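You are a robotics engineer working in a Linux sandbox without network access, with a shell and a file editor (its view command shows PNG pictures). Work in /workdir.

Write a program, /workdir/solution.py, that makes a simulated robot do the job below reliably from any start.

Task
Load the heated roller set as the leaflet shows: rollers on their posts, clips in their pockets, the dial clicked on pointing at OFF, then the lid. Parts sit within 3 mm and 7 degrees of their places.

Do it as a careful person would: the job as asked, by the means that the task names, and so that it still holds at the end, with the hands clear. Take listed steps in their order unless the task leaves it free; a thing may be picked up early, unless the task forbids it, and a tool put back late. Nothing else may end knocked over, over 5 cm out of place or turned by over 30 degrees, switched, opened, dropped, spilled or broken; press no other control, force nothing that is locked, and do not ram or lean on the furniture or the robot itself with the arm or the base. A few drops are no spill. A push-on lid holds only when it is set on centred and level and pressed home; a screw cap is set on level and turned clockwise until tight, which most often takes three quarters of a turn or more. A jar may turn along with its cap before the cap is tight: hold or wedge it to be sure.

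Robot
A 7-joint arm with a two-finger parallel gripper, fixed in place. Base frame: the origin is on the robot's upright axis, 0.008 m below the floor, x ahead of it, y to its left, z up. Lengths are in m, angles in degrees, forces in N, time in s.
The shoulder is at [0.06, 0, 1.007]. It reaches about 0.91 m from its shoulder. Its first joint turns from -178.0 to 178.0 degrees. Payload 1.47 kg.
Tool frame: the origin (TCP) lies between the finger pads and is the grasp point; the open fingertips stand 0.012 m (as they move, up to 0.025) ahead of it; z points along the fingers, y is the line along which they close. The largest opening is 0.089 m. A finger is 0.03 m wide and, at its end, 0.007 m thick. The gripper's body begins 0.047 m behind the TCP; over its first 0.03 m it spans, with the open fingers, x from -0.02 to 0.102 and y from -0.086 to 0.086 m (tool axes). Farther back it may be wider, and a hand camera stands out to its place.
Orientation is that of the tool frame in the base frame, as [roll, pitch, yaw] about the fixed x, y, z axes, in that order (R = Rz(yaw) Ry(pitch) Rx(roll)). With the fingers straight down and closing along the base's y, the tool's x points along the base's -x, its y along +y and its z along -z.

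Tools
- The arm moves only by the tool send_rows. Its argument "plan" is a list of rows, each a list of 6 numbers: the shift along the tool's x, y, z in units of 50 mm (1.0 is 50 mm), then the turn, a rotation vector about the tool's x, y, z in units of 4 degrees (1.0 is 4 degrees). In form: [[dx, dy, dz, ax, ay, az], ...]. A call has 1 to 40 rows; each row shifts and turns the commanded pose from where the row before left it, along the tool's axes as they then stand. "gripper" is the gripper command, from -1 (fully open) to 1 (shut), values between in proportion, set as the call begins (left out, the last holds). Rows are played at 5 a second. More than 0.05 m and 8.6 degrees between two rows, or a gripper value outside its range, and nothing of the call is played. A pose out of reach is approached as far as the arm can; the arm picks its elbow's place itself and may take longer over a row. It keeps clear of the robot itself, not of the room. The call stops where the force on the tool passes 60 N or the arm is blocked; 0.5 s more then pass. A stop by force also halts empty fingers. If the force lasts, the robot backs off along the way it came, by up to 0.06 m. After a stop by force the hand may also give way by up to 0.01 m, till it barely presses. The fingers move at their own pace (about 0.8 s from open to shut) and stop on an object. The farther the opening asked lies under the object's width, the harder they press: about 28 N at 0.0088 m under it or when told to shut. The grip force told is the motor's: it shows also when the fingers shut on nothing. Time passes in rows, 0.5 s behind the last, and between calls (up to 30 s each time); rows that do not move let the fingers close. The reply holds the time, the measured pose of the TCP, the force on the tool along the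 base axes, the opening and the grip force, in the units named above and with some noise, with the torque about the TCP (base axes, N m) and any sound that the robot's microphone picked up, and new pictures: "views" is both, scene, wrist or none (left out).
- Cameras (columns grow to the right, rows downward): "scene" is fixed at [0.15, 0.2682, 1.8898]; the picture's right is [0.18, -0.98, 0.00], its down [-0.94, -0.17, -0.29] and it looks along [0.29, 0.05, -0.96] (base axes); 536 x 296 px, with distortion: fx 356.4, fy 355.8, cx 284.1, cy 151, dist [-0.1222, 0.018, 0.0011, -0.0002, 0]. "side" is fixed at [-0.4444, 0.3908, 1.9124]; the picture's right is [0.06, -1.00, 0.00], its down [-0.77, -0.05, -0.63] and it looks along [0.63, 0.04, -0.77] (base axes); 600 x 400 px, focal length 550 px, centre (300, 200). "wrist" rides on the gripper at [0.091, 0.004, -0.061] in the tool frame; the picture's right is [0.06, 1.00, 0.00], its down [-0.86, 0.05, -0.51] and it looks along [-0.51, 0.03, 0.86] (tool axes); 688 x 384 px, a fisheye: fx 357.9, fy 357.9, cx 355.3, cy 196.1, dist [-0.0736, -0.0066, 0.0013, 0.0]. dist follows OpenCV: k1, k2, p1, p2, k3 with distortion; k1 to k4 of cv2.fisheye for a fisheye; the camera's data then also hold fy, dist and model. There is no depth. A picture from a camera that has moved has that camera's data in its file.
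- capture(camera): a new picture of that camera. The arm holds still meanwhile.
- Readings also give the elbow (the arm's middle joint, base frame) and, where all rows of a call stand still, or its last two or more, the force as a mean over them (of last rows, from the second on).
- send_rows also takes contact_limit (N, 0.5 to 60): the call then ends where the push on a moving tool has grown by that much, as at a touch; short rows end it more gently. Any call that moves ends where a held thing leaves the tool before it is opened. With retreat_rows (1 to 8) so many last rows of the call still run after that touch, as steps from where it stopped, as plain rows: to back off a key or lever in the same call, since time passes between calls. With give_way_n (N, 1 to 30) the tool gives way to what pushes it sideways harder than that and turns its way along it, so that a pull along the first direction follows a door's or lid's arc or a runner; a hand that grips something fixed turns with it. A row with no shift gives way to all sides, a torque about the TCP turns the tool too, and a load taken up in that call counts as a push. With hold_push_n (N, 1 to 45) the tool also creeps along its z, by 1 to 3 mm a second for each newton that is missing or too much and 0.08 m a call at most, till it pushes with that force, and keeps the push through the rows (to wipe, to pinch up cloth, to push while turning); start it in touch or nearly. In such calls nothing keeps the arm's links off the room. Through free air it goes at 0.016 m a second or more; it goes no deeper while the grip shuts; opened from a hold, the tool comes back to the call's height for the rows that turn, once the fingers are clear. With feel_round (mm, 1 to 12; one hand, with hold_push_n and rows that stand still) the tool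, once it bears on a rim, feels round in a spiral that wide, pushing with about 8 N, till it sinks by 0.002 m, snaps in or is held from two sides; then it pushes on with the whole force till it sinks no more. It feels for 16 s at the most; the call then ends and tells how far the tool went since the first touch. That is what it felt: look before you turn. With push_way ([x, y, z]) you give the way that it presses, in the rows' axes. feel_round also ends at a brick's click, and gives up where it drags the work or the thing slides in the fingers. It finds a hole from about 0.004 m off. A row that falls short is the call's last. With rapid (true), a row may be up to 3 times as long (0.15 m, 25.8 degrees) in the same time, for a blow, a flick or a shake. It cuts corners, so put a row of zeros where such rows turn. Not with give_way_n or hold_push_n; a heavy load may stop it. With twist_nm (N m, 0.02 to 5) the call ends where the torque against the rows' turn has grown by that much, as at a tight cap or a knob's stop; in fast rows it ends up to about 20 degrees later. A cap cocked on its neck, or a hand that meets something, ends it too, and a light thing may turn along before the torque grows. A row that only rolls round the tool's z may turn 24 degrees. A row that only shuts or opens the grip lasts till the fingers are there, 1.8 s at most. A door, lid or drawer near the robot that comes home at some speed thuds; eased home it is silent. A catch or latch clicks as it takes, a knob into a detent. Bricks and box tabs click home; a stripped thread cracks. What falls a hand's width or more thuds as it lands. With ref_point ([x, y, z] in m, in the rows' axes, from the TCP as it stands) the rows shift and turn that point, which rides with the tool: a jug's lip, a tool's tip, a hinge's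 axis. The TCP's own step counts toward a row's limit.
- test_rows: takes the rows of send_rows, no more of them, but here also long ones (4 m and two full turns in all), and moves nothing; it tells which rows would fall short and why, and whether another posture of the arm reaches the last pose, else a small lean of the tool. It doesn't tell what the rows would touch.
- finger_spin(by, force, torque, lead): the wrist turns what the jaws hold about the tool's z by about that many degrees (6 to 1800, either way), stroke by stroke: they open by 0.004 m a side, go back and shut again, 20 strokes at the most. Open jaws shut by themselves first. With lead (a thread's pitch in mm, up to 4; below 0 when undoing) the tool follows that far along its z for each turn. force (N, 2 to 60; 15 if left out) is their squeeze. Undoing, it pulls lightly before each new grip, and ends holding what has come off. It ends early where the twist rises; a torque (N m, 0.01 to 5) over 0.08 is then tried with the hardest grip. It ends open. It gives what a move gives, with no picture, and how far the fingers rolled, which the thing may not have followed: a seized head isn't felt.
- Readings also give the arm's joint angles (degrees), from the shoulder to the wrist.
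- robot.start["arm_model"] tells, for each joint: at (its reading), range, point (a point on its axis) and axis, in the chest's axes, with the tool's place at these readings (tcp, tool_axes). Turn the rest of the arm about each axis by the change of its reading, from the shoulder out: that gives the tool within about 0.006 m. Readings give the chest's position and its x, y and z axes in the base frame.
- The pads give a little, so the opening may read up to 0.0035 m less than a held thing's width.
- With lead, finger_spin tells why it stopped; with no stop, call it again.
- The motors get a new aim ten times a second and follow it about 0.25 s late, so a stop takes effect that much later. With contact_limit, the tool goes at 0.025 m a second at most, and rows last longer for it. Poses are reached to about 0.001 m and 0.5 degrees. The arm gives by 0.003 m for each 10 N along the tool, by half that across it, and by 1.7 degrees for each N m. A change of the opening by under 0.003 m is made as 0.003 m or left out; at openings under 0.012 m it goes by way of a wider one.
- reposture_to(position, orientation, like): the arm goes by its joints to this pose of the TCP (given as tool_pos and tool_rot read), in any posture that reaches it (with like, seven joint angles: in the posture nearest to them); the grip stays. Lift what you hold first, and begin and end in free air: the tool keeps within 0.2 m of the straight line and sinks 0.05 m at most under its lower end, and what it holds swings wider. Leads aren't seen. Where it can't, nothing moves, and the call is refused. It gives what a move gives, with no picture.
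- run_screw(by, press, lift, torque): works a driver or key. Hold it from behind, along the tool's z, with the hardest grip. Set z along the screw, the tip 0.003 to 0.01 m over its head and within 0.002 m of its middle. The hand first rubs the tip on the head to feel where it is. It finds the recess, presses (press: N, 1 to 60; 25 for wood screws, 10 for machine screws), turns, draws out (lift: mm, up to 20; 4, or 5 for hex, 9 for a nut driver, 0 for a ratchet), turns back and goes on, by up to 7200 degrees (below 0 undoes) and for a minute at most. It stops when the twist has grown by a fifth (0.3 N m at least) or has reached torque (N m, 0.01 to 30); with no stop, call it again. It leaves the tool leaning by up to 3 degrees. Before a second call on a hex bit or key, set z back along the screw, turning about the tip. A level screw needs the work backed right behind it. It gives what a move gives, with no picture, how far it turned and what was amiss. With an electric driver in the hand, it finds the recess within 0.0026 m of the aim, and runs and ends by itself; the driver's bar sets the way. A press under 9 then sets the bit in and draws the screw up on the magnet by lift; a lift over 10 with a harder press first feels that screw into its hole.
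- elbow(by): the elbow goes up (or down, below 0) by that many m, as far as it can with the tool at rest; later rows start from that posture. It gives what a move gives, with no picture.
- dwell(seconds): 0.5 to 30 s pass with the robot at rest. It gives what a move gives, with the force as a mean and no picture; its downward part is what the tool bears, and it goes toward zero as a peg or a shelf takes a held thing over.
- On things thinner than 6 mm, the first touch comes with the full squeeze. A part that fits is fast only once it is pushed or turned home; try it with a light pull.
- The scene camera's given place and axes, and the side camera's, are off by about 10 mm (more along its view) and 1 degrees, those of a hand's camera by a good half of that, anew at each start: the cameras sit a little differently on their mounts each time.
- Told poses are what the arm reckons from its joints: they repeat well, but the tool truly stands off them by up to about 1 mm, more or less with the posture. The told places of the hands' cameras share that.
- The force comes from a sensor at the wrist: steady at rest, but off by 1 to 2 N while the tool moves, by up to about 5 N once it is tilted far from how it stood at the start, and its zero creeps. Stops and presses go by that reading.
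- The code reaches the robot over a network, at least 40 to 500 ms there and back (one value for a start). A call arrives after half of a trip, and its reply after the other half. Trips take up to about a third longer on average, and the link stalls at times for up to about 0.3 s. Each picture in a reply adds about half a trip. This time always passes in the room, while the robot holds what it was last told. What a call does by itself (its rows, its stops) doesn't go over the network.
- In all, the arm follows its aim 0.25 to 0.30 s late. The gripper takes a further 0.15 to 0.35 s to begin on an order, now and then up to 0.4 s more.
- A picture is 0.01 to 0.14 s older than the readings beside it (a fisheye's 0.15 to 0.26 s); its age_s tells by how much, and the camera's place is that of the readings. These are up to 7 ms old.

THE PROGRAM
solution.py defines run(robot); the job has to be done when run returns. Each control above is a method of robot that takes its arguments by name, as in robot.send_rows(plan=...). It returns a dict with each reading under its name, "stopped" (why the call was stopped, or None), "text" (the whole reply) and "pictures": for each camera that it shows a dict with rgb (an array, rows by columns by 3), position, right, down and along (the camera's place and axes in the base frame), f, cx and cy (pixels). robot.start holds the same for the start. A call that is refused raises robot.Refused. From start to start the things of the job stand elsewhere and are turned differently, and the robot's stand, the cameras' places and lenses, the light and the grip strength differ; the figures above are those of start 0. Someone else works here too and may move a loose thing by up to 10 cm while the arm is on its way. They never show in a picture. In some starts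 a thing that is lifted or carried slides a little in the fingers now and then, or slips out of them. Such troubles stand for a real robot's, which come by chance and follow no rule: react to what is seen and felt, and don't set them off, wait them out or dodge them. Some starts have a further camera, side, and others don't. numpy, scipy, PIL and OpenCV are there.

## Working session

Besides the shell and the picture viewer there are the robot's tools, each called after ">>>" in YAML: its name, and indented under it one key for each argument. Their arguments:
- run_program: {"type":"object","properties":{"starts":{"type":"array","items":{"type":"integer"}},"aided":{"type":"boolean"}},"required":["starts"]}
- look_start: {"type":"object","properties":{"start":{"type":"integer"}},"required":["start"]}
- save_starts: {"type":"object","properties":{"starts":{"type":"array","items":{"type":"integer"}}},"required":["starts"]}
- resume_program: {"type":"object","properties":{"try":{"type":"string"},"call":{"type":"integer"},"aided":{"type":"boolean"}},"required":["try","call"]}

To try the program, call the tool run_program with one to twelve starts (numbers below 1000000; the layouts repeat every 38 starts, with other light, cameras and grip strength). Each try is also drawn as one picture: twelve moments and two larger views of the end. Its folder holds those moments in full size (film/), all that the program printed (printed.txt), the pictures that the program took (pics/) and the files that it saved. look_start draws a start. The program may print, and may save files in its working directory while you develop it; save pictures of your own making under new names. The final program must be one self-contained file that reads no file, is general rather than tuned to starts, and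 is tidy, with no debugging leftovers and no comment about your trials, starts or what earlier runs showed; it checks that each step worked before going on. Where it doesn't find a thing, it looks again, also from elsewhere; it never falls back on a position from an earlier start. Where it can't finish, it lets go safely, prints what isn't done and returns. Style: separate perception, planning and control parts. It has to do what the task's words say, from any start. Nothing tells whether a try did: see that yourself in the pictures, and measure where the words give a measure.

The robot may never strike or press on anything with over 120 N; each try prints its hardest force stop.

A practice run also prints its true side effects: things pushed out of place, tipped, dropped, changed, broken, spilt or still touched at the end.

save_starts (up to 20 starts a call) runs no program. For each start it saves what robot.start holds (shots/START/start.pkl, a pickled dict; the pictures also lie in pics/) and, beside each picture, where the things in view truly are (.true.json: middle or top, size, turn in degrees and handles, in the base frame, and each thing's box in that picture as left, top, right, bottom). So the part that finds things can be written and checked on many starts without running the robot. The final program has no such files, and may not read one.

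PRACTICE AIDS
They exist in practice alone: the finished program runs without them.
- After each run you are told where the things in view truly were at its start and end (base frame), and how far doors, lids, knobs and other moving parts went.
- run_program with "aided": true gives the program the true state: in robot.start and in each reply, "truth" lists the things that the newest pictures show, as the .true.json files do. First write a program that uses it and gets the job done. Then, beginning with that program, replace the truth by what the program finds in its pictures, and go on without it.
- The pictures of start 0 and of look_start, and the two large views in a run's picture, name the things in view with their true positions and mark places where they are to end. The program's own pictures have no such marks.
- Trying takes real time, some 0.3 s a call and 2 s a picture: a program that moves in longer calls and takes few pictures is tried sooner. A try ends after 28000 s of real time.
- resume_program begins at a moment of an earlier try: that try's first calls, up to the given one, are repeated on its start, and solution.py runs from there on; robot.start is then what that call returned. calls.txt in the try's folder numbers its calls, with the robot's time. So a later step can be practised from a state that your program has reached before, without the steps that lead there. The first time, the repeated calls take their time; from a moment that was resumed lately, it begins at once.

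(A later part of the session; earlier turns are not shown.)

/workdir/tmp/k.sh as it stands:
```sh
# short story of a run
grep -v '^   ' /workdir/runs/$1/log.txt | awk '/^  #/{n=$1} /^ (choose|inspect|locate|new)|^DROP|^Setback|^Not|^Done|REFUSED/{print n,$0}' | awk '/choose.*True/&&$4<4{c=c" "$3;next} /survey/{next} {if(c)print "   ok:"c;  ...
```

View /workdir/runs/028_start147/film.png

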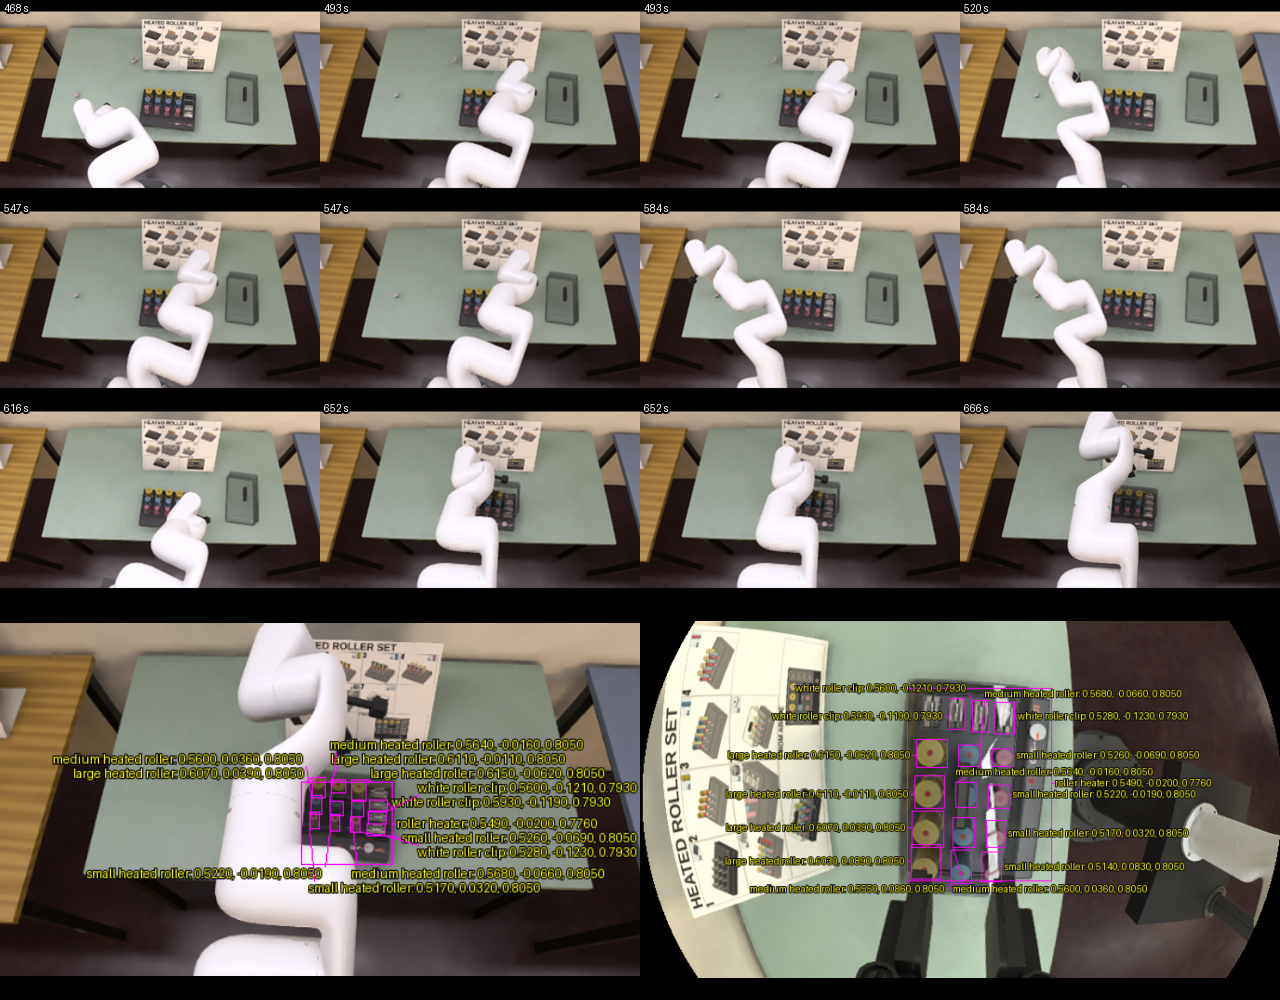

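>>> run_program:
  starts: [152,153,154,155,156,157,158,159,160,161,162,163]

```text
start 152: the program ran to its end; ended at 863 s after 420 calls; force stops 0; side effects: none; picture: runs/029_start152/film.png
truly, at the start (base frame, m): roller heater middle [0.468, 0.372, 0.793], turned -27.0 degrees; large heated roller middle [0.259, 0.411, 0.779], turned -37.0 degrees; large heated roller middle [0.331, 0.506, 0.779], turned 177.0 degrees; large heated roller middle [0.564, 0.085, 0.779], turned 116.0 degrees; large heated roller middle [0.367, 0.6, 0.779], turned -159.0 degrees; medium heated roller middle [0.619, 0.096, 0.779], turned -65.0 degrees; medium heated roller middle [0.313, 0.253, 0.779], turned -37.0 degrees; medium heated roller middle [0.247, 0.503, 0.779], turned -171.0 degrees; medium heated roller middle [0.717, 0.219, 0.779], turned -96.0 degrees; small heated roller middle [0.558, 0.168, 0.779], turned -78.0 degrees; small heated roller middle [0.169, 0.383, 0.779], turned -33.0 degrees; small heated roller middle [0.46, 0.205, 0.779], turned -42.0 degrees; small heated roller middle [0.627, 0.255, 0.779], turned 61.0 degrees; white roller clip middle [0.111, 0.434, 0.766], turned -72.0 degrees; white roller clip middle [0.167, 0.501, 0.766], turned -78.0 degrees; white roller clip middle [0.241, 0.624, 0.766], turned 176.0 degrees
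truly, at the end (base frame, m): roller heater middle [0.468, 0.371, 0.793], turned -27.0 degrees; large heated roller middle [0.399, 0.478, 0.824], turned -92.0 degrees; large heated roller middle [0.539, 0.408, 0.824], turned 85.0 degrees; large heated roller middle [0.493, 0.431, 0.824], turned 119.0 degrees; large heated roller middle [0.447, 0.455, 0.824], turned -177.0 degrees; medium heated roller middle [0.424, 0.41, 0.824], turned -27.0 degrees; medium heated roller middle [0.517, 0.363, 0.824], turned -49.0 degrees; medium heated roller middle [0.471, 0.387, 0.824], turned 149.0 degrees; medium heated roller middle [0.377, 0.433, 0.824], turned -11.0 degrees; small heated roller middle [0.498, 0.325, 0.824], turned -59.0 degrees; small heated roller middle [0.358, 0.395, 0.824], turned -59.0 degrees; small heated roller middle [0.404, 0.372, 0.824], turned -25.0 degrees; small heated roller middle [0.451, 0.348, 0.824], turned 80.0 degrees; white roller clip middle [0.593, 0.388, 0.811], turned 154.0 degrees; white roller clip middle [0.577, 0.358, 0.811], turned 153.0 degrees; white roller clip middle [0.547, 0.297, 0.811], turned 153.0 degrees
Setback: the part slipped out of the fingers
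Setback: the part slipped out of the fingers
Done: the set is loaded and closed.
 cpu 35

start 153: the program ran to its end; ended at 747 s after 411 calls; force stops 0; side effects: none; picture: runs/029_start153/film.png
truly, at the start (base frame, m): roller heater middle [0.655, 0.197, 0.791], turned -36.0 degrees; large heated roller middle [0.605, 0.47, 0.778], turned -147.0 degrees; large heated roller middle [0.404, 0.337, 0.778], turned -22.0 degrees; large heated roller middle [0.635, 0.002, 0.778], turned 173.0 degrees; large heated roller middle [0.686, -0.038, 0.778], turned -61.0 degrees; medium heated roller middle [0.558, 0.068, 0.778], turned 117.0 degrees; medium heated roller middle [0.746, -0.028, 0.778], turned -55.0 degrees; medium heated roller middle [0.781, 0.023, 0.778], turned -90.0 degrees; medium heated roller middle [0.517, 0.448, 0.778], turned -3.0 degrees; small heated roller middle [0.519, 0.391, 0.778], turned -89.0 degrees; small heated roller middle [0.601, 0.39, 0.778], turned -89.0 degrees; small heated roller middle [0.883, 0.138, 0.778], turned 13.0 degrees; small heated roller middle [0.466, 0.18, 0.778], turned -126.0 degrees; white roller clip middle [0.354, 0.395, 0.766], turned 165.0 degrees; white roller clip middle [0.304, 0.44, 0.766], turned -51.0 degrees; white roller clip middle [0.463, 0.483, 0.766], turned 97.0 degrees
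truly, at the end (base frame, m): roller heater middle [0.655, 0.197, 0.791], turned -36.0 degrees; large heated roller middle [0.688, 0.249, 0.82], turned -167.0 degrees; large heated roller middle [0.728, 0.22, 0.82], turned -59.0 degrees; large heated roller middle [0.648, 0.279, 0.82], turned 176.0 degrees; large heated roller middle [0.608, 0.308, 0.82], turned -22.0 degrees; medium heated roller middle [0.621, 0.241, 0.82], turned 129.0 degrees; medium heated roller middle [0.701, 0.182, 0.82], turned -34.0 degrees; medium heated roller middle [0.661, 0.212, 0.82], turned -69.0 degrees; medium heated roller middle [0.581, 0.271, 0.82], turned -14.0 degrees; small heated roller middle [0.636, 0.179, 0.82], turned -111.0 degrees; small heated roller middle [0.676, 0.149, 0.82], turned -141.0 degrees; small heated roller middle [0.596, 0.208, 0.82], turned 46.0 degrees; small heated roller middle [0.556, 0.237, 0.82], turned -126.0 degrees; white roller clip middle [0.756, 0.167, 0.808], turned 144.0 degrees; white roller clip middle [0.737, 0.141, 0.808], turned 144.0 degrees; white roller clip middle [0.717, 0.116, 0.808], turned -36.0 degrees
survey [0.6547 0.1971 0.7484] -36.5 0.9361 18 []
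Setback: the part slipped out of the fingers
Done: the set is loaded and closed.
 cpu 28

start 154: the program ran to its end; ended at 672 s after 361 calls; force stops 0; side effects: none; picture: runs/029_start154/film.png
truly, at the start (base frame, m): roller heater middle [0.454, -0.113, 0.784], turned -167.0 degrees; large heated roller middle [0.518, 0.048, 0.769], turned 127.0 degrees; large heated roller middle [0.336, 0.096, 0.769], turned -166.0 degrees; large heated roller middle [0.48, -0.287, 0.769], turned 146.0 degrees; large heated roller middle [0.357, -0.401, 0.769], turned -87.0 degrees; medium heated roller middle [0.303, -0.35, 0.769], turned 90.0 degrees; medium heated roller middle [0.385, -0.349, 0.769], turned -115.0 degrees; medium heated roller middle [0.316, 0.023, 0.769], turned -137.0 degrees; medium heated roller middle [0.471, -0.389, 0.769], turned -116.0 degrees; small heated roller middle [0.422, 0.042, 0.769], turned -140.0 degrees; small heated roller middle [0.555, 0.092, 0.769], turned -126.0 degrees; small heated roller middle [0.427, -0.277, 0.769], turned 173.0 degrees; small heated roller middle [0.418, 0.129, 0.769], turned 156.0 degrees; white roller clip middle [0.433, 0.22, 0.756], turned -98.0 degrees; white roller clip middle [0.378, 0.227, 0.756], turned -99.0 degrees; white roller clip middle [0.487, 0.105, 0.756], turned -88.0 degrees
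truly, at the end (base frame, m): roller heater middle [0.454, -0.113, 0.784], turned -167.0 degrees; large heated roller middle [0.42, -0.19, 0.815], turned 19.0 degrees; large heated roller middle [0.578, -0.154, 0.815], turned 161.0 degrees; large heated roller middle [0.525, -0.166, 0.815], turned 160.0 degrees; large heated roller middle [0.472, -0.178, 0.815], turned -29.0 degrees; medium heated roller middle [0.461, -0.128, 0.815], turned 118.0 degrees; medium heated roller middle [0.409, -0.141, 0.815], turned -87.0 degrees; medium heated roller middle [0.566, -0.104, 0.815], turned -154.0 degrees; medium heated roller middle [0.514, -0.116, 0.815], turned -87.0 degrees; small heated roller middle [0.399, -0.097, 0.815], turned -171.0 degrees; small heated roller middle [0.556, -0.06, 0.815], turned -143.0 degrees; small heated roller middle [0.504, -0.072, 0.815], turned -158.0 degrees; small heated roller middle [0.451, -0.085, 0.815], turned 123.0 degrees; white roller clip middle [0.358, -0.174, 0.802], turned -167.0 degrees; white roller clip middle [0.364, -0.209, 0.802], turned -167.0 degrees; white roller clip middle [0.35, -0.141, 0.802], turned -167.0 degrees
Setback: the dial part does not lie as it seemed to
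Setback: the lid part does not show in its seat
Done: the set is loaded and closed.
 cpu 22

start 155: the program ran to its end; ended at 640 s after 358 calls; force stops 0; side effects: none; picture: runs/029_start155/film.png
truly, at the start (base frame, m): roller heater middle [0.491, 0.236, 0.779], turned -40.0 degrees; large heated roller middle [0.417, 0.098, 0.766], turned -51.0 degrees; large heated roller middle [0.366, 0.419, 0.766], turned 65.0 degrees; large heated roller middle [0.669, 0.188, 0.766], turned -64.0 degrees; large heated roller middle [0.608, 0.054, 0.766], turned -121.0 degrees; medium heated roller middle [0.464, 0.038, 0.766], turned -173.0 degrees; medium heated roller middle [0.254, 0.395, 0.766], turned -2.0 degrees; medium heated roller middle [0.34, 0.2, 0.766], turned -76.0 degrees; medium heated roller middle [0.697, 0.067, 0.766], turned -72.0 degrees; small heated roller middle [0.359, 0.527, 0.766], turned 34.0 degrees; small heated roller middle [0.574, 0.009, 0.766], turned -72.0 degrees; small heated roller middle [0.442, 0.42, 0.766], turned -24.0 degrees; small heated roller middle [0.301, 0.345, 0.766], turned -168.0 degrees; white roller clip middle [0.199, 0.443, 0.754], turned -132.0 degrees; white roller clip middle [0.155, 0.494, 0.754], turned 52.0 degrees; white roller clip middle [0.365, 0.594, 0.754], turned 64.0 degrees
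truly, at the end (base frame, m): roller heater middle [0.491, 0.236, 0.779], turned -40.0 degrees; large heated roller middle [0.453, 0.349, 0.808], turned -63.0 degrees; large heated roller middle [0.528, 0.285, 0.808], turned 10.0 degrees; large heated roller middle [0.491, 0.317, 0.808], turned -8.0 degrees; large heated roller middle [0.566, 0.253, 0.808], turned -98.0 degrees; medium heated roller middle [0.423, 0.313, 0.808], turned -142.0 degrees; medium heated roller middle [0.536, 0.218, 0.808], turned -43.0 degrees; medium heated roller middle [0.498, 0.249, 0.808], turned -99.0 degrees; medium heated roller middle [0.461, 0.282, 0.808], turned -45.0 degrees; small heated roller middle [0.434, 0.251, 0.808], turned 9.0 degrees; small heated roller middle [0.396, 0.283, 0.808], turned -39.0 degrees; small heated roller middle [0.509, 0.187, 0.808], turned -94.0 degrees; small heated roller middle [0.471, 0.218, 0.808], turned 166.0 degrees; white roller clip middle [0.61, 0.223, 0.796], turned 140.0 degrees; white roller clip middle [0.589, 0.198, 0.796], turned -40.0 degrees; white roller clip middle [0.548, 0.151, 0.796], turned -41.0 degrees
survey [0.491  0.2353 0.738 ] -40.5 0.9289 18 []
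Done: the set is loaded and closed.
 cpu 17

start 156: the program ran to its end; ended at 1187 s after 517 calls; force stops 0; side effects: none; picture: runs/029_start156/film.png
truly, at the start (base frame, m): roller heater middle [0.544, 0.297, 0.786], turned -41.0 degrees; large heated roller middle [0.465, 0.161, 0.772], turned -55.0 degrees; large heated roller middle [0.644, 0.143, 0.772], turned 143.0 degrees; large heated roller middle [0.526, 0.108, 0.772], turned -81.0 degrees; large heated roller middle [0.642, 0.05, 0.772], turned 67.0 degrees; medium heated roller middle [0.704, 0.205, 0.772], turned -52.0 degrees; medium heated roller middle [0.434, 0.44, 0.772], turned 42.0 degrees; medium heated roller middle [0.602, 0.011, 0.772], turned -119.0 degrees; medium heated roller middle [0.439, 0.539, 0.772], turned -25.0 degrees; small heated roller middle [0.278, 0.47, 0.772], turned -84.0 degrees; small heated roller middle [0.285, 0.431, 0.772], turned -91.0 degrees; small heated roller middle [0.344, 0.425, 0.772], turned 61.0 degrees; small heated roller middle [0.325, 0.307, 0.772], turned 105.0 degrees; white roller clip middle [0.197, 0.49, 0.759], turned 37.0 degrees; white roller clip middle [0.213, 0.557, 0.759], turned 65.0 degrees; white roller clip middle [0.318, 0.601, 0.759], turned 16.0 degrees
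truly, at the end (base frame, m): roller heater middle [0.544, 0.297, 0.786], turned -41.0 degrees; large heated roller middle [0.543, 0.382, 0.816], turned -66.0 degrees; large heated roller middle [0.582, 0.348, 0.816], turned -153.0 degrees; large heated roller middle [0.622, 0.315, 0.816], turned -94.0 degrees; large heated roller middle [0.505, 0.416, 0.816], turned 102.0 degrees; medium heated roller middle [0.512, 0.345, 0.816], turned -7.0 degrees; medium heated roller middle [0.473, 0.379, 0.816], turned -37.0 degrees; medium heated roller middle [0.551, 0.312, 0.816], turned -93.0 degrees; medium heated roller middle [0.59, 0.278, 0.816], turned -50.0 degrees; small heated roller middle [0.562, 0.246, 0.816], turned -140.0 degrees; small heated roller middle [0.484, 0.313, 0.816], turned -117.0 degrees; small heated roller middle [0.523, 0.279, 0.816], turned 36.0 degrees; small heated roller middle [0.445, 0.346, 0.816], turned 93.0 degrees; white roller clip middle [0.646, 0.258, 0.803], turned -41.0 degrees; white roller clip middle [0.668, 0.283, 0.803], turned -41.0 degrees; white roller clip middle [0.624, 0.232, 0.803], turned -41.0 degrees
Setback: the clip part did not stay as it was set down
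Setback: the fingers met something on their way down to the clip part
Done: the set is loaded and closed.
 cpu 41

start 157: the program ran to its end; ended at 656 s after 349 calls; force stops 0; side effects: none; picture: runs/029_start157/film.png
truly, at the start (base frame, m): roller heater middle [0.531, 0.376, 0.778], turned -142.0 degrees; large heated roller middle [0.389, 0.45, 0.764], turned 140.0 degrees; large heated roller middle [0.691, 0.166, 0.764], turned -44.0 degrees; large heated roller middle [0.634, 0.206, 0.764], turned 103.0 degrees; large heated roller middle [0.766, 0.327, 0.764], turned 127.0 degrees; medium heated roller middle [0.291, 0.417, 0.764], turned -41.0 degrees; medium heated roller middle [0.39, 0.573, 0.764], turned 51.0 degrees; medium heated roller middle [0.331, 0.334, 0.764], turned -66.0 degrees; medium heated roller middle [0.51, 0.188, 0.764], turned -164.0 degrees; small heated roller middle [0.62, 0.098, 0.764], turned 36.0 degrees; small heated roller middle [0.543, 0.086, 0.764], turned -39.0 degrees; small heated roller middle [0.312, 0.477, 0.764], turned 133.0 degrees; small heated roller middle [0.448, 0.49, 0.764], turned 98.0 degrees; white roller clip middle [0.227, 0.442, 0.751], turned 80.0 degrees; white roller clip middle [0.227, 0.512, 0.751], turned 176.0 degrees; white roller clip middle [0.294, 0.531, 0.751], turned -37.0 degrees
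truly, at the end (base frame, m): roller heater middle [0.531, 0.376, 0.778], turned -142.0 degrees; large heated roller middle [0.659, 0.39, 0.809], turned 75.0 degrees; large heated roller middle [0.575, 0.325, 0.809], turned -17.0 degrees; large heated roller middle [0.532, 0.293, 0.809], turned 110.0 degrees; large heated roller middle [0.617, 0.358, 0.809], turned 136.0 degrees; medium heated roller middle [0.586, 0.398, 0.809], turned -37.0 degrees; medium heated roller middle [0.502, 0.333, 0.809], turned -2.0 degrees; medium heated roller middle [0.629, 0.43, 0.809], turned -118.0 degrees; medium heated roller middle [0.545, 0.365, 0.809], turned -35.0 degrees; small heated roller middle [0.518, 0.401, 0.809], turned 56.0 degrees; small heated roller middle [0.602, 0.465, 0.809], turned -14.0 degrees; small heated roller middle [0.475, 0.368, 0.809], turned 111.0 degrees; small heated roller middle [0.559, 0.433, 0.809], turned 106.0 degrees; white roller clip middle [0.491, 0.254, 0.796], turned 37.0 degrees; white roller clip middle [0.428, 0.335, 0.796], turned -142.0 degrees; white roller clip middle [0.469, 0.281, 0.796], turned -142.0 degrees
survey [0.532  0.3748 0.7321] -142.6 1.0052 18 []
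Done: the set is loaded and closed.
 cpu 17

start 158: the program ran to its end; ended at 1763 s after 835 calls; force stops 0; side effects: hr small2 on the floor; picture: runs/029_start158/film.png
truly, at the start (base frame, m): roller heater middle [0.551, 0.347, 0.783], turned 127.0 degrees; large heated roller middle [0.488, 0.633, 0.77], turned -115.0 degrees; large heated roller middle [0.651, 0.105, 0.77], turned -86.0 degrees; large heated roller middle [0.436, 0.496, 0.77], turned -43.0 degrees; large heated roller middle [0.259, 0.484, 0.77], turned -35.0 degrees; medium heated roller middle [0.43, 0.162, 0.77], turned -148.0 degrees; medium heated roller middle [0.469, 0.188, 0.77], turned 177.0 degrees; medium heated roller middle [0.295, 0.448, 0.77], turned 162.0 degrees; medium heated roller middle [0.534, 0.095, 0.77], turned -109.0 degrees; small heated roller middle [0.727, 0.146, 0.77], turned -58.0 degrees; small heated roller middle [0.61, 0.182, 0.77], turned 38.0 degrees; small heated roller middle [0.444, 0.561, 0.77], turned 46.0 degrees; small heated roller middle [0.364, 0.382, 0.77], turned -40.0 degrees; white roller clip middle [0.219, 0.529, 0.757], turned -47.0 degrees; white roller clip middle [0.387, 0.568, 0.757], turned -43.0 degrees; white roller clip middle [0.246, 0.671, 0.757], turned -90.0 degrees
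truly, at the end (base frame, m): roller heater middle [0.551, 0.347, 0.783], turned 127.0 degrees; large heated roller middle [0.504, 0.307, 0.812], turned -162.0 degrees; large heated roller middle [0.534, 0.268, 0.812], turned -110.0 degrees; large heated roller middle [0.564, 0.228, 0.812], turned -69.0 degrees; large heated roller middle [0.475, 0.346, 0.812], turned -47.0 degrees; medium heated roller middle [0.601, 0.255, 0.812], turned -148.0 degrees; medium heated roller middle [0.571, 0.295, 0.812], turned -178.0 degrees; medium heated roller middle [0.511, 0.374, 0.812], turned 139.0 degrees; medium heated roller middle [0.542, 0.335, 0.812], turned -86.0 degrees; small heated roller middle [0.574, 0.36, 0.812], turned 16.0 degrees; small heated roller middle [0.634, 0.28, 0.812], turned 101.0 degrees; small heated roller middle [0.988, 0.624, 0.011], turned 30.0 degrees; small heated roller middle [0.604, 0.32, 0.812], turned -63.0 degrees; white roller clip middle [0.219, 0.529, 0.757], turned -47.0 degrees; white roller clip middle [0.387, 0.568, 0.757], turned -43.0 degrees; white roller clip middle [0.246, 0.671, 0.757], turned -90.0 degrees
Setback: no small part was found that the hand can take
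Setback: no small part was found that the hand can take
Not done: 1 x small, 4 x clip, 1 x dial, 1 x lid, the dial's click
 cpu 81

start 159: the program ran to its end; ended at 874 s after 385 calls; force stops 0; side effects: none; picture: runs/029_start159/film.png
truly, at the start (base frame, m): roller heater middle [0.518, 0.156, 0.78], turned -55.0 degrees; large heated roller middle [0.388, 0.316, 0.767], turned -96.0 degrees; large heated roller middle [0.246, 0.274, 0.767], turned -102.0 degrees; large heated roller middle [0.772, 0.044, 0.767], turned 44.0 degrees; large heated roller middle [0.679, 0.043, 0.767], turned -49.0 degrees; medium heated roller middle [0.34, 0.387, 0.767], turned -84.0 degrees; medium heated roller middle [0.465, 0.34, 0.767], turned -20.0 degrees; medium heated roller middle [0.296, 0.217, 0.767], turned -27.0 degrees; medium heated roller middle [0.798, 0.159, 0.767], turned -4.0 degrees; small heated roller middle [0.584, -0.063, 0.767], turned 142.0 degrees; small heated roller middle [0.611, -0.126, 0.767], turned 76.0 degrees; small heated roller middle [0.697, -0.027, 0.767], turned -38.0 degrees; small heated roller middle [0.296, 0.316, 0.767], turned -5.0 degrees; white roller clip middle [0.164, 0.434, 0.754], turned -47.0 degrees; white roller clip middle [0.189, 0.344, 0.754], turned 150.0 degrees; white roller clip middle [0.392, 0.374, 0.754], turned -119.0 degrees
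truly, at the end (base frame, m): roller heater middle [0.518, 0.156, 0.78], turned -55.0 degrees; large heated roller middle [0.596, 0.153, 0.809], turned -167.0 degrees; large heated roller middle [0.539, 0.235, 0.809], turned -176.0 degrees; large heated roller middle [0.567, 0.195, 0.809], turned 65.0 degrees; large heated roller middle [0.511, 0.277, 0.809], turned -14.0 degrees; medium heated roller middle [0.529, 0.168, 0.809], turned -117.0 degrees; medium heated roller middle [0.557, 0.127, 0.809], turned -105.0 degrees; medium heated roller middle [0.472, 0.249, 0.809], turned -35.0 degrees; medium heated roller middle [0.501, 0.208, 0.809], turned 178.0 degrees; small heated roller middle [0.523, 0.103, 0.809], turned 161.0 degrees; small heated roller middle [0.466, 0.185, 0.809], turned 110.0 degrees; small heated roller middle [0.494, 0.144, 0.809], turned -18.0 degrees; small heated roller middle [0.437, 0.226, 0.809], turned -30.0 degrees; white roller clip middle [0.604, 0.094, 0.797], turned 125.0 degrees; white roller clip middle [0.631, 0.113, 0.797], turned -55.0 degrees; white roller clip middle [0.578, 0.076, 0.797], turned 125.0 degrees
survey [0.5184 0.1554 0.7368] -55.2 0.9421 18 []
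Setback: the medium part did not stay as it was set down
Done: the set is loaded and closed.
 cpu 31

start 160: the program ran to its end; ended at 678 s after 363 calls; force stops 0; side effects: none; picture: runs/029_start160/film.png
truly, at the start (base frame, m): roller heater middle [0.479, 0.295, 0.786], turned -44.0 degrees; large heated roller middle [0.282, 0.434, 0.773], turned 138.0 degrees; large heated roller middle [0.327, 0.414, 0.773], turned -35.0 degrees; large heated roller middle [0.408, 0.486, 0.773], turned 126.0 degrees; large heated roller middle [0.592, 0.07, 0.773], turned -18.0 degrees; medium heated roller middle [0.385, 0.133, 0.773], turned 9.0 degrees; medium heated roller middle [0.461, 0.106, 0.773], turned -45.0 degrees; medium heated roller middle [0.199, 0.405, 0.773], turned 48.0 degrees; medium heated roller middle [0.702, 0.154, 0.773], turned -32.0 degrees; small heated roller middle [0.25, 0.351, 0.773], turned -122.0 degrees; small heated roller middle [0.467, 0.048, 0.773], turned 130.0 degrees; small heated roller middle [0.602, 0.186, 0.773], turned 148.0 degrees; small heated roller middle [0.204, 0.342, 0.773], turned -127.0 degrees; white roller clip middle [0.139, 0.446, 0.761], turned -17.0 degrees; white roller clip middle [0.295, 0.481, 0.761], turned -13.0 degrees; white roller clip middle [0.224, 0.493, 0.761], turned -22.0 degrees
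truly, at the end (base frame, m): roller heater middle [0.479, 0.293, 0.786], turned -44.0 degrees; large heated roller middle [0.484, 0.374, 0.815], turned 169.0 degrees; large heated roller middle [0.555, 0.306, 0.815], turned -168.0 degrees; large heated roller middle [0.448, 0.408, 0.815], turned 89.0 degrees; large heated roller middle [0.519, 0.34, 0.815], turned 13.0 degrees; medium heated roller middle [0.487, 0.306, 0.815], turned 24.0 degrees; medium heated roller middle [0.416, 0.375, 0.815], turned -13.0 degrees; medium heated roller middle [0.452, 0.341, 0.815], turned 20.0 degrees; medium heated roller middle [0.523, 0.272, 0.815], turned -16.0 degrees; small heated roller middle [0.387, 0.345, 0.815], turned -120.0 degrees; small heated roller middle [0.423, 0.311, 0.815], turned 162.0 degrees; small heated roller middle [0.459, 0.277, 0.815], turned -134.0 degrees; small heated roller middle [0.494, 0.243, 0.815], turned -172.0 degrees; white roller clip middle [0.596, 0.273, 0.803], turned 136.0 degrees; white roller clip middle [0.552, 0.227, 0.803], turned -44.0 degrees; white roller clip middle [0.575, 0.249, 0.803], turned 136.0 degrees
survey [0.4791 0.2939 0.7433] -44.4 0.9312 18 []
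Done: the set is loaded and closed.
 cpu 17

start 161: the program ran to its end; ended at 765 s after 366 calls; force stops 0; side effects: none; picture: runs/029_start161/film.png
truly, at the start (base frame, m): roller heater middle [0.373, 0.329, 0.777], turned -113.0 degrees; large heated roller middle [0.213, 0.347, 0.763], turned -37.0 degrees; large heated roller middle [0.07, 0.349, 0.763], turned 50.0 degrees; large heated roller middle [0.491, 0.086, 0.763], turned 138.0 degrees; large heated roller middle [0.123, 0.315, 0.763], turned 45.0 degrees; medium heated roller middle [0.169, 0.457, 0.763], turned -76.0 degrees; medium heated roller middle [0.558, 0.237, 0.763], turned -25.0 degrees; medium heated roller middle [0.586, 0.168, 0.763], turned -154.0 degrees; medium heated roller middle [0.678, 0.283, 0.763], turned -29.0 degrees; small heated roller middle [0.249, 0.484, 0.763], turned -16.0 degrees; small heated roller middle [0.247, 0.546, 0.763], turned 94.0 degrees; small heated roller middle [0.491, 0.247, 0.763], turned -1.0 degrees; small heated roller middle [0.466, 0.137, 0.763], turned -40.0 degrees; white roller clip middle [-0.007, 0.391, 0.75], turned -74.0 degrees; white roller clip middle [0.047, 0.408, 0.75], turned -27.0 degrees; white roller clip middle [0.113, 0.471, 0.75], turned -15.0 degrees
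truly, at the end (base frame, m): roller heater middle [0.373, 0.329, 0.777], turned -113.0 degrees; large heated roller middle [0.453, 0.354, 0.806], turned -62.0 degrees; large heated roller middle [0.433, 0.307, 0.806], turned -18.0 degrees; large heated roller middle [0.413, 0.26, 0.806], turned 173.0 degrees; large heated roller middle [0.473, 0.401, 0.806], turned 6.0 degrees; medium heated roller middle [0.429, 0.42, 0.806], turned -144.0 degrees; medium heated roller middle [0.409, 0.373, 0.806], turned -37.0 degrees; medium heated roller middle [0.389, 0.326, 0.806], turned -158.0 degrees; medium heated roller middle [0.369, 0.279, 0.806], turned -29.0 degrees; small heated roller middle [0.35, 0.342, 0.806], turned -68.0 degrees; small heated roller middle [0.329, 0.296, 0.806], turned 42.0 degrees; small heated roller middle [0.37, 0.39, 0.806], turned 6.0 degrees; small heated roller middle [0.391, 0.437, 0.806], turned -48.0 degrees; white roller clip middle [0.397, 0.208, 0.794], turned -113.0 degrees; white roller clip middle [0.366, 0.22, 0.794], turned -113.0 degrees; white roller clip middle [0.336, 0.234, 0.794], turned -113.0 degrees
survey [0.3728 0.3279 0.732 ] -113.3 0.9615 18 []
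Done: the set is loaded and closed.
 cpu 18

start 162: the program ran to its end; ended at 718 s after 346 calls; force stops 0; side effects: none; picture: runs/029_start162/film.png
truly, at the start (base frame, m): roller heater middle [0.316, 0.287, 0.778], turned -32.0 degrees; large heated roller middle [0.355, 0.469, 0.764], turned -144.0 degrees; large heated roller middle [0.111, 0.45, 0.764], turned 162.0 degrees; large heated roller middle [0.496, 0.192, 0.764], turned -55.0 degrees; large heated roller middle [0.587, 0.051, 0.764], turned 70.0 degrees; medium heated roller middle [0.537, 0.157, 0.764], turned 8.0 degrees; medium heated roller middle [0.145, 0.393, 0.764], turned 41.0 degrees; medium heated roller middle [0.069, 0.368, 0.764], turned -92.0 degrees; medium heated roller middle [0.188, 0.559, 0.764], turned 51.0 degrees; small heated roller middle [0.575, 0.3, 0.764], turned -9.0 degrees; small heated roller middle [0.436, 0.094, 0.764], turned -59.0 degrees; small heated roller middle [0.555, 0.199, 0.764], turned -43.0 degrees; small heated roller middle [0.127, 0.331, 0.764], turned -67.0 degrees; white roller clip middle [0.018, 0.405, 0.751], turned 109.0 degrees; white roller clip middle [0.159, 0.511, 0.751], turned -6.0 degrees; white roller clip middle [0.037, 0.585, 0.751], turned 13.0 degrees
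truly, at the end (base frame, m): roller heater middle [0.316, 0.287, 0.778], turned -32.0 degrees; large heated roller middle [0.302, 0.373, 0.81], turned 168.0 degrees; large heated roller middle [0.257, 0.402, 0.81], turned 164.0 degrees; large heated roller middle [0.347, 0.345, 0.81], turned -26.0 degrees; large heated roller middle [0.393, 0.317, 0.81], turned 113.0 degrees; medium heated roller middle [0.23, 0.36, 0.81], turned 40.0 degrees; medium heated roller middle [0.366, 0.274, 0.81], turned 20.0 degrees; medium heated roller middle [0.321, 0.302, 0.81], turned -126.0 degrees; medium heated roller middle [0.275, 0.331, 0.81], turned 32.0 degrees; small heated roller middle [0.252, 0.294, 0.81], turned 22.0 degrees; small heated roller middle [0.342, 0.237, 0.81], turned -31.0 degrees; small heated roller middle [0.206, 0.322, 0.81], turned 0.0 degrees; small heated roller middle [0.297, 0.265, 0.81], turned -146.0 degrees; white roller clip middle [0.446, 0.292, 0.796], turned -32.0 degrees; white roller clip middle [0.427, 0.261, 0.796], turned -32.0 degrees; white roller clip middle [0.409, 0.232, 0.796], turned -32.0 degrees
survey [0.3167 0.2858 0.7318] -32.1 1.0106 18 []
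Done: the set is loaded and closed.
 cpu 18

start 163: the program ran to its end; ended at 812 s after 372 calls; force stops 0; side effects: none; picture: runs/029_start163/film.png
truly, at the start (base frame, m): roller heater middle [0.45, 0.29, 0.779], turned -136.0 degrees; large heated roller middle [0.225, 0.458, 0.765], turned -107.0 degrees; large heated roller middle [0.29, 0.377, 0.765], turned 79.0 degrees; large heated roller middle [0.547, 0.019, 0.765], turned -51.0 degrees; large heated roller middle [0.579, 0.07, 0.765], turned 23.0 degrees; medium heated roller middle [0.451, 0.078, 0.765], turned -97.0 degrees; medium heated roller middle [0.136, 0.375, 0.765], turned 75.0 degrees; medium heated roller middle [0.287, 0.459, 0.765], turned -23.0 degrees; medium heated roller middle [0.596, 0.159, 0.765], turned -36.0 degrees; small heated roller middle [0.315, 0.545, 0.765], turned 168.0 degrees; small heated roller middle [0.565, 0.114, 0.765], turned 105.0 degrees; small heated roller middle [0.508, 0.131, 0.765], turned -150.0 degrees; small heated roller middle [0.285, 0.52, 0.765], turned -32.0 degrees; white roller clip middle [0.123, 0.438, 0.753], turned -26.0 degrees; white roller clip middle [0.172, 0.512, 0.753], turned -77.0 degrees; white roller clip middle [0.134, 0.495, 0.753], turned 97.0 degrees
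truly, at the end (base frame, m): roller heater middle [0.45, 0.29, 0.779], turned -136.0 degrees; large heated roller middle [0.459, 0.212, 0.808], turned -150.0 degrees; large heated roller middle [0.496, 0.247, 0.808], turned 45.0 degrees; large heated roller middle [0.532, 0.282, 0.808], turned -21.0 degrees; large heated roller middle [0.57, 0.317, 0.808], turned -23.0 degrees; medium heated roller middle [0.5, 0.317, 0.808], turned -111.0 degrees; medium heated roller middle [0.536, 0.351, 0.808], turned -18.0 degrees; medium heated roller middle [0.427, 0.246, 0.808], turned -89.0 degrees; medium heated roller middle [0.463, 0.281, 0.808], turned -52.0 degrees; small heated roller middle [0.397, 0.276, 0.808], turned 106.0 degrees; small heated roller middle [0.471, 0.346, 0.808], turned 87.0 degrees; small heated roller middle [0.507, 0.382, 0.808], turned -76.0 degrees; small heated roller middle [0.434, 0.312, 0.808], turned -108.0 degrees; white roller clip middle [0.357, 0.241, 0.796], turned -136.0 degrees; white roller clip middle [0.401, 0.194, 0.796], turned -136.0 degrees; white roller clip middle [0.379, 0.217, 0.796], turned 44.0 degrees
survey [0.4498 0.29   0.7352] -136.3 0.9534 18 []
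Setback: the large part does not lie as it seemed to
Done: the set is loaded and closed.
 cpu 18
```

```bash
cd /workdir && ls && cat mk.sh && sh tmp/k.sh 029_start158 60; wc -l src/*
```

```text
__pycache__
dev
mk.sh
mkres.sh
pics
runs
shots
solution.py
src
start0
tmp
cd /workdir && cat src/*.py "$@" dev/hook.py > solution.py && python -m py_compile solution.py
#193 inspect [0.5306 0.4591 0.8103] 0.13
#201 locate small [0.55 0.4 0.81] [ 0.02 -0.01 -1. ] 0.44
#204 inspect [0.5098 0.4026 0.8018] 0.13
#213 locate small [0. 0. 0.03] [0. 0. 1.] 0.0
#213 inspect [0.5939 0.2909 0.8018] 0.13
#222 locate small [0.63 0.28 0.81] [ 0.17 0.09 -0.98] 0.48
#229 new clip [0.25 0.68 0.76] 0.53
 ok: small small
#286 no small part was found that hand can take
#289 inspect [0.5519 0.346 0.8103] 0.13
#298 locate small [0. 0. 0.03] [0. 0. 1.] 0.0
#301 inspect [0.5936 0.2906 0.8018] 0.13
#309 locate small [0. 0. 0.03] [0. 0. 1.] 0.0
#309 inspect [0.5095 0.4023 0.8018] 0.13
#319 locate small [0. 0. 0.03] [0. 0. 1.] 0.0
#349 no small part was found that hand can take
#351 inspect [0.5516 0.3464 0.8103] 0.13
#359 locate small [0. 0. 0.03] [0. 0. 1.] 0.0
#362 inspect [0.5097 0.4023 0.8018] 0.13
#371 locate small [0. 0. 0.03] [0. 0. 1.] 0.0
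#371 inspect [0.5938 0.2906 0.8018] 0.13
#381 locate small [0. 0. 0.03] [0. 0. 1.] 0.0
#411 no small part was found that hand can take
#413 inspect [0.5517 0.3464 0.8103] 0.13
#421 locate small [0. 0. 0.03] [0. 0. 1.] 0.0
#424 inspect [0.5098 0.4022 0.8018] 0.13
#433 locate small [0. 0. 0.03] [0. 0. 1.] 0.0
#433 inspect [0.5938 0.2905 0.8018] 0.13
#443 locate small [0. 0. 0.03] [0. 0. 1.] 0.0
#473 no small part was found that hand can take
#475 inspect [0.5518 0.3463 0.8103] 0.13
#483 locate small [0. 0. 0.03] [0. 0. 1.] 0.0
#486 inspect [0.5939 0.2906 0.8018] 0.13
#495 locate small [0. 0. 0.03] [0. 0. 1.] 0.0
#495 inspect [0.5099 0.4024 0.8018] 0.13
#504 locate small [0. 0. 0.03] [0. 0. 1.] 0.0
#534 no small part was found that hand can take
#536 inspect [0.5519 0.3465 0.8103] 0.13
#544 locate small [0. 0. 0.03] [0. 0. 1.] 0.0
#547 inspect [0.5098 0.4023 0.8018] 0.13
#556 locate small [0. 0. 0.03] [0. 0. 1.] 0.0
#556 inspect [0.5938 0.2905 0.8018] 0.13
#566 locate small [0. 0. 0.03] [0. 0. 1.] 0.0
#595 no small part was found that hand can take
#597 inspect [0.5518 0.3464 0.8103] 0.13
#605 locate small [0. 0. 0.03] [0. 0. 1.] 0.0
#608 inspect [0.5938 0.2906 0.8018] 0.13
#616 locate small [0. 0. 0.03] [0. 0. 1.] 0.0
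#616 inspect [0.5099 0.4024 0.8018] 0.13
#625 locate small [0. 0. 0.03] [0. 0. 1.] 0.0
#655 no small part was found that hand can take
#657 inspect [0.5518 0.3465 0.8103] 0.13
#665 locate small [0. 0. 0.03] [0. 0. 1.] 0.0
#668 inspect [0.5937 0.2906 0.8018] 0.13
#677 locate small [0. 0. 0.03] [0. 0. 1.] 0.0
#677 inspect [0.5097 0.4024 0.8018] 0.13
#686 locate small [0. 0. 0.03] [0. 0. 1.] 0.0
#715 no small part was found that hand can take
#717 inspect [0.5517 0.3465 0.8103] 0.13
#725 locate small [0. 0. 0.03] [0. 0. 1.] 0.0
   110 src/00_head.py
   329 src/10_model.py
   424 src/20_perception.py
   553 src/25_world.py
    79 src/30_reach.py
   330 src/35_plan.py
   328 src/40_control.py
   230 src/50_job.py
  2383 total
```

```bash
cd /workdir && ls runs | tail -15; ls runs/029_start158 | head -20; grep -n "" runs/029_start158/printed.txt | head -40; grep -v "^$" runs/029_start158/log.txt | awk 'NR<=400' | grep -n "#1[5-9][0-9]\|#2[0-3][0-9]" | cut -c1-220 | head -120
```

```text
026_start151
027_start147
028_start147
029_start152
029_start153
029_start154
029_start155
029_start156
029_start157
029_start158
029_start159
029_start160
029_start161
029_start162
029_start163
cal.pkl
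calls.txt
f0028_pick.pkl
f0034_heater.pkl
f0034_held.pkl
f0042_heater.pkl
f0042_seated.pkl
f0045_pick.pkl
f0051_heater.pkl
f0051_held.pkl
f0059_heater.pkl
f0059_seated.pkl
f0062_pick.pkl
f0068_heater.pkl
f0068_held.pkl
f0076_heater.pkl
f0076_seated.pkl
f0079_pick.pkl
f0085_heater.pkl
f0085_held.pkl
1:Setback: no small part was found that the hand can take
2:Setback: no small part was found that the hand can take
3:Not done: 1 x small, 4 x clip, 1 x dial, 1 x lid, the dial's click
4: cpu 81
380:  #150 picture ['wrist']
381: pick #150 s=0.95 d=[0.07 0.16 0.  ] e=[0. 0. 0.]
382:  #151 t=268.2 send1  p=[0.4303, 0.1603, 0.8395] r=[-179.8, 0.2, 23.6] F=[-0.2, -0.1, 0.4] gap=0.042 g=0.0 q=[-6, -1, 30, 141, 1, 40, -1]  
384:  #152 t=270.5 send8 {'contact_limit': 4} p=[0.4305, 0.1608, 0.8049] r=[-179.8, 0.2, 23.6] F=[-0.4, 0.2, 0.4] gap=0.042 g=0.0 q=[-6, 5, 29, 142, -4, 34, 3]  
386:  #153 t=272.4 send3 {'gripper': 1.0} p=[0.4305, 0.1607, 0.8051] r=[-179.9, 0.1, 23.6] F=[-0.23, 0.09, 0.33] gap=0.0256 g=21.6 q=[-6, 5, 29, 142, -4, 34, 3]  
389:  #154 t=276.5 send17  p=[0.602, 0.2552, 0.9194] r=[-179.8, -0.2, 22.2] F=[-0.1, 0.3, 0.2] gap=0.0256 g=21.8 q=[2, 30, 30, 88, -16, 66, 12]  
391:  #155 t=277.8 send3 {'contact_limit': 5} p=[0.6017, 0.2549, 0.9157] r=[-179.8, -0.2, 22.2] F=[-0.1, 0.18, -0.01] gap=0.0256 g=22.4 q=[2, 30, 30, 89, -16, 65, 12]  
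393:  #156 picture ['wrist']
394: held #156 s=0.96 d=[ 0.85  1.22 -1.34] e=[ 0.    0.29 -0.  ]
395: heater #156 s=0.99 d=[ 0.11 -0.32  0.14] e=[0.15 0.01 0.04]
396:  #157 t=279.8 send5 {'contact_limit': 6} p=[0.601, 0.2557, 0.8972] r=[-179.9, 0.4, 22.2] F=[-0.1, 0.0, 0.2] gap=0.0256 g=21.9 q=[2, 32, 29, 90, -16, 64, 13]  
398:  #158 t=280.6 send1 {'contact_limit': 6} p=[0.6005, 0.2568, 0.8942] r=[179.6, 0.2, 21.7] F=[-0.1, 0.1, -0.1] gap=0.0256 g=21.3 q=[3, 32, 29, 90, -17, 63, 14]  
400:  #159 t=281.5 send1 {'contact_limit': 6} p=[0.6002, 0.2559, 0.8917] r=[-179.9, 0.3, 22.2] F=[0.0, 0.2, 0.2] gap=0.0256 g=22.2 q=[2, 32, 29, 90, -16, 63, 13]  
```

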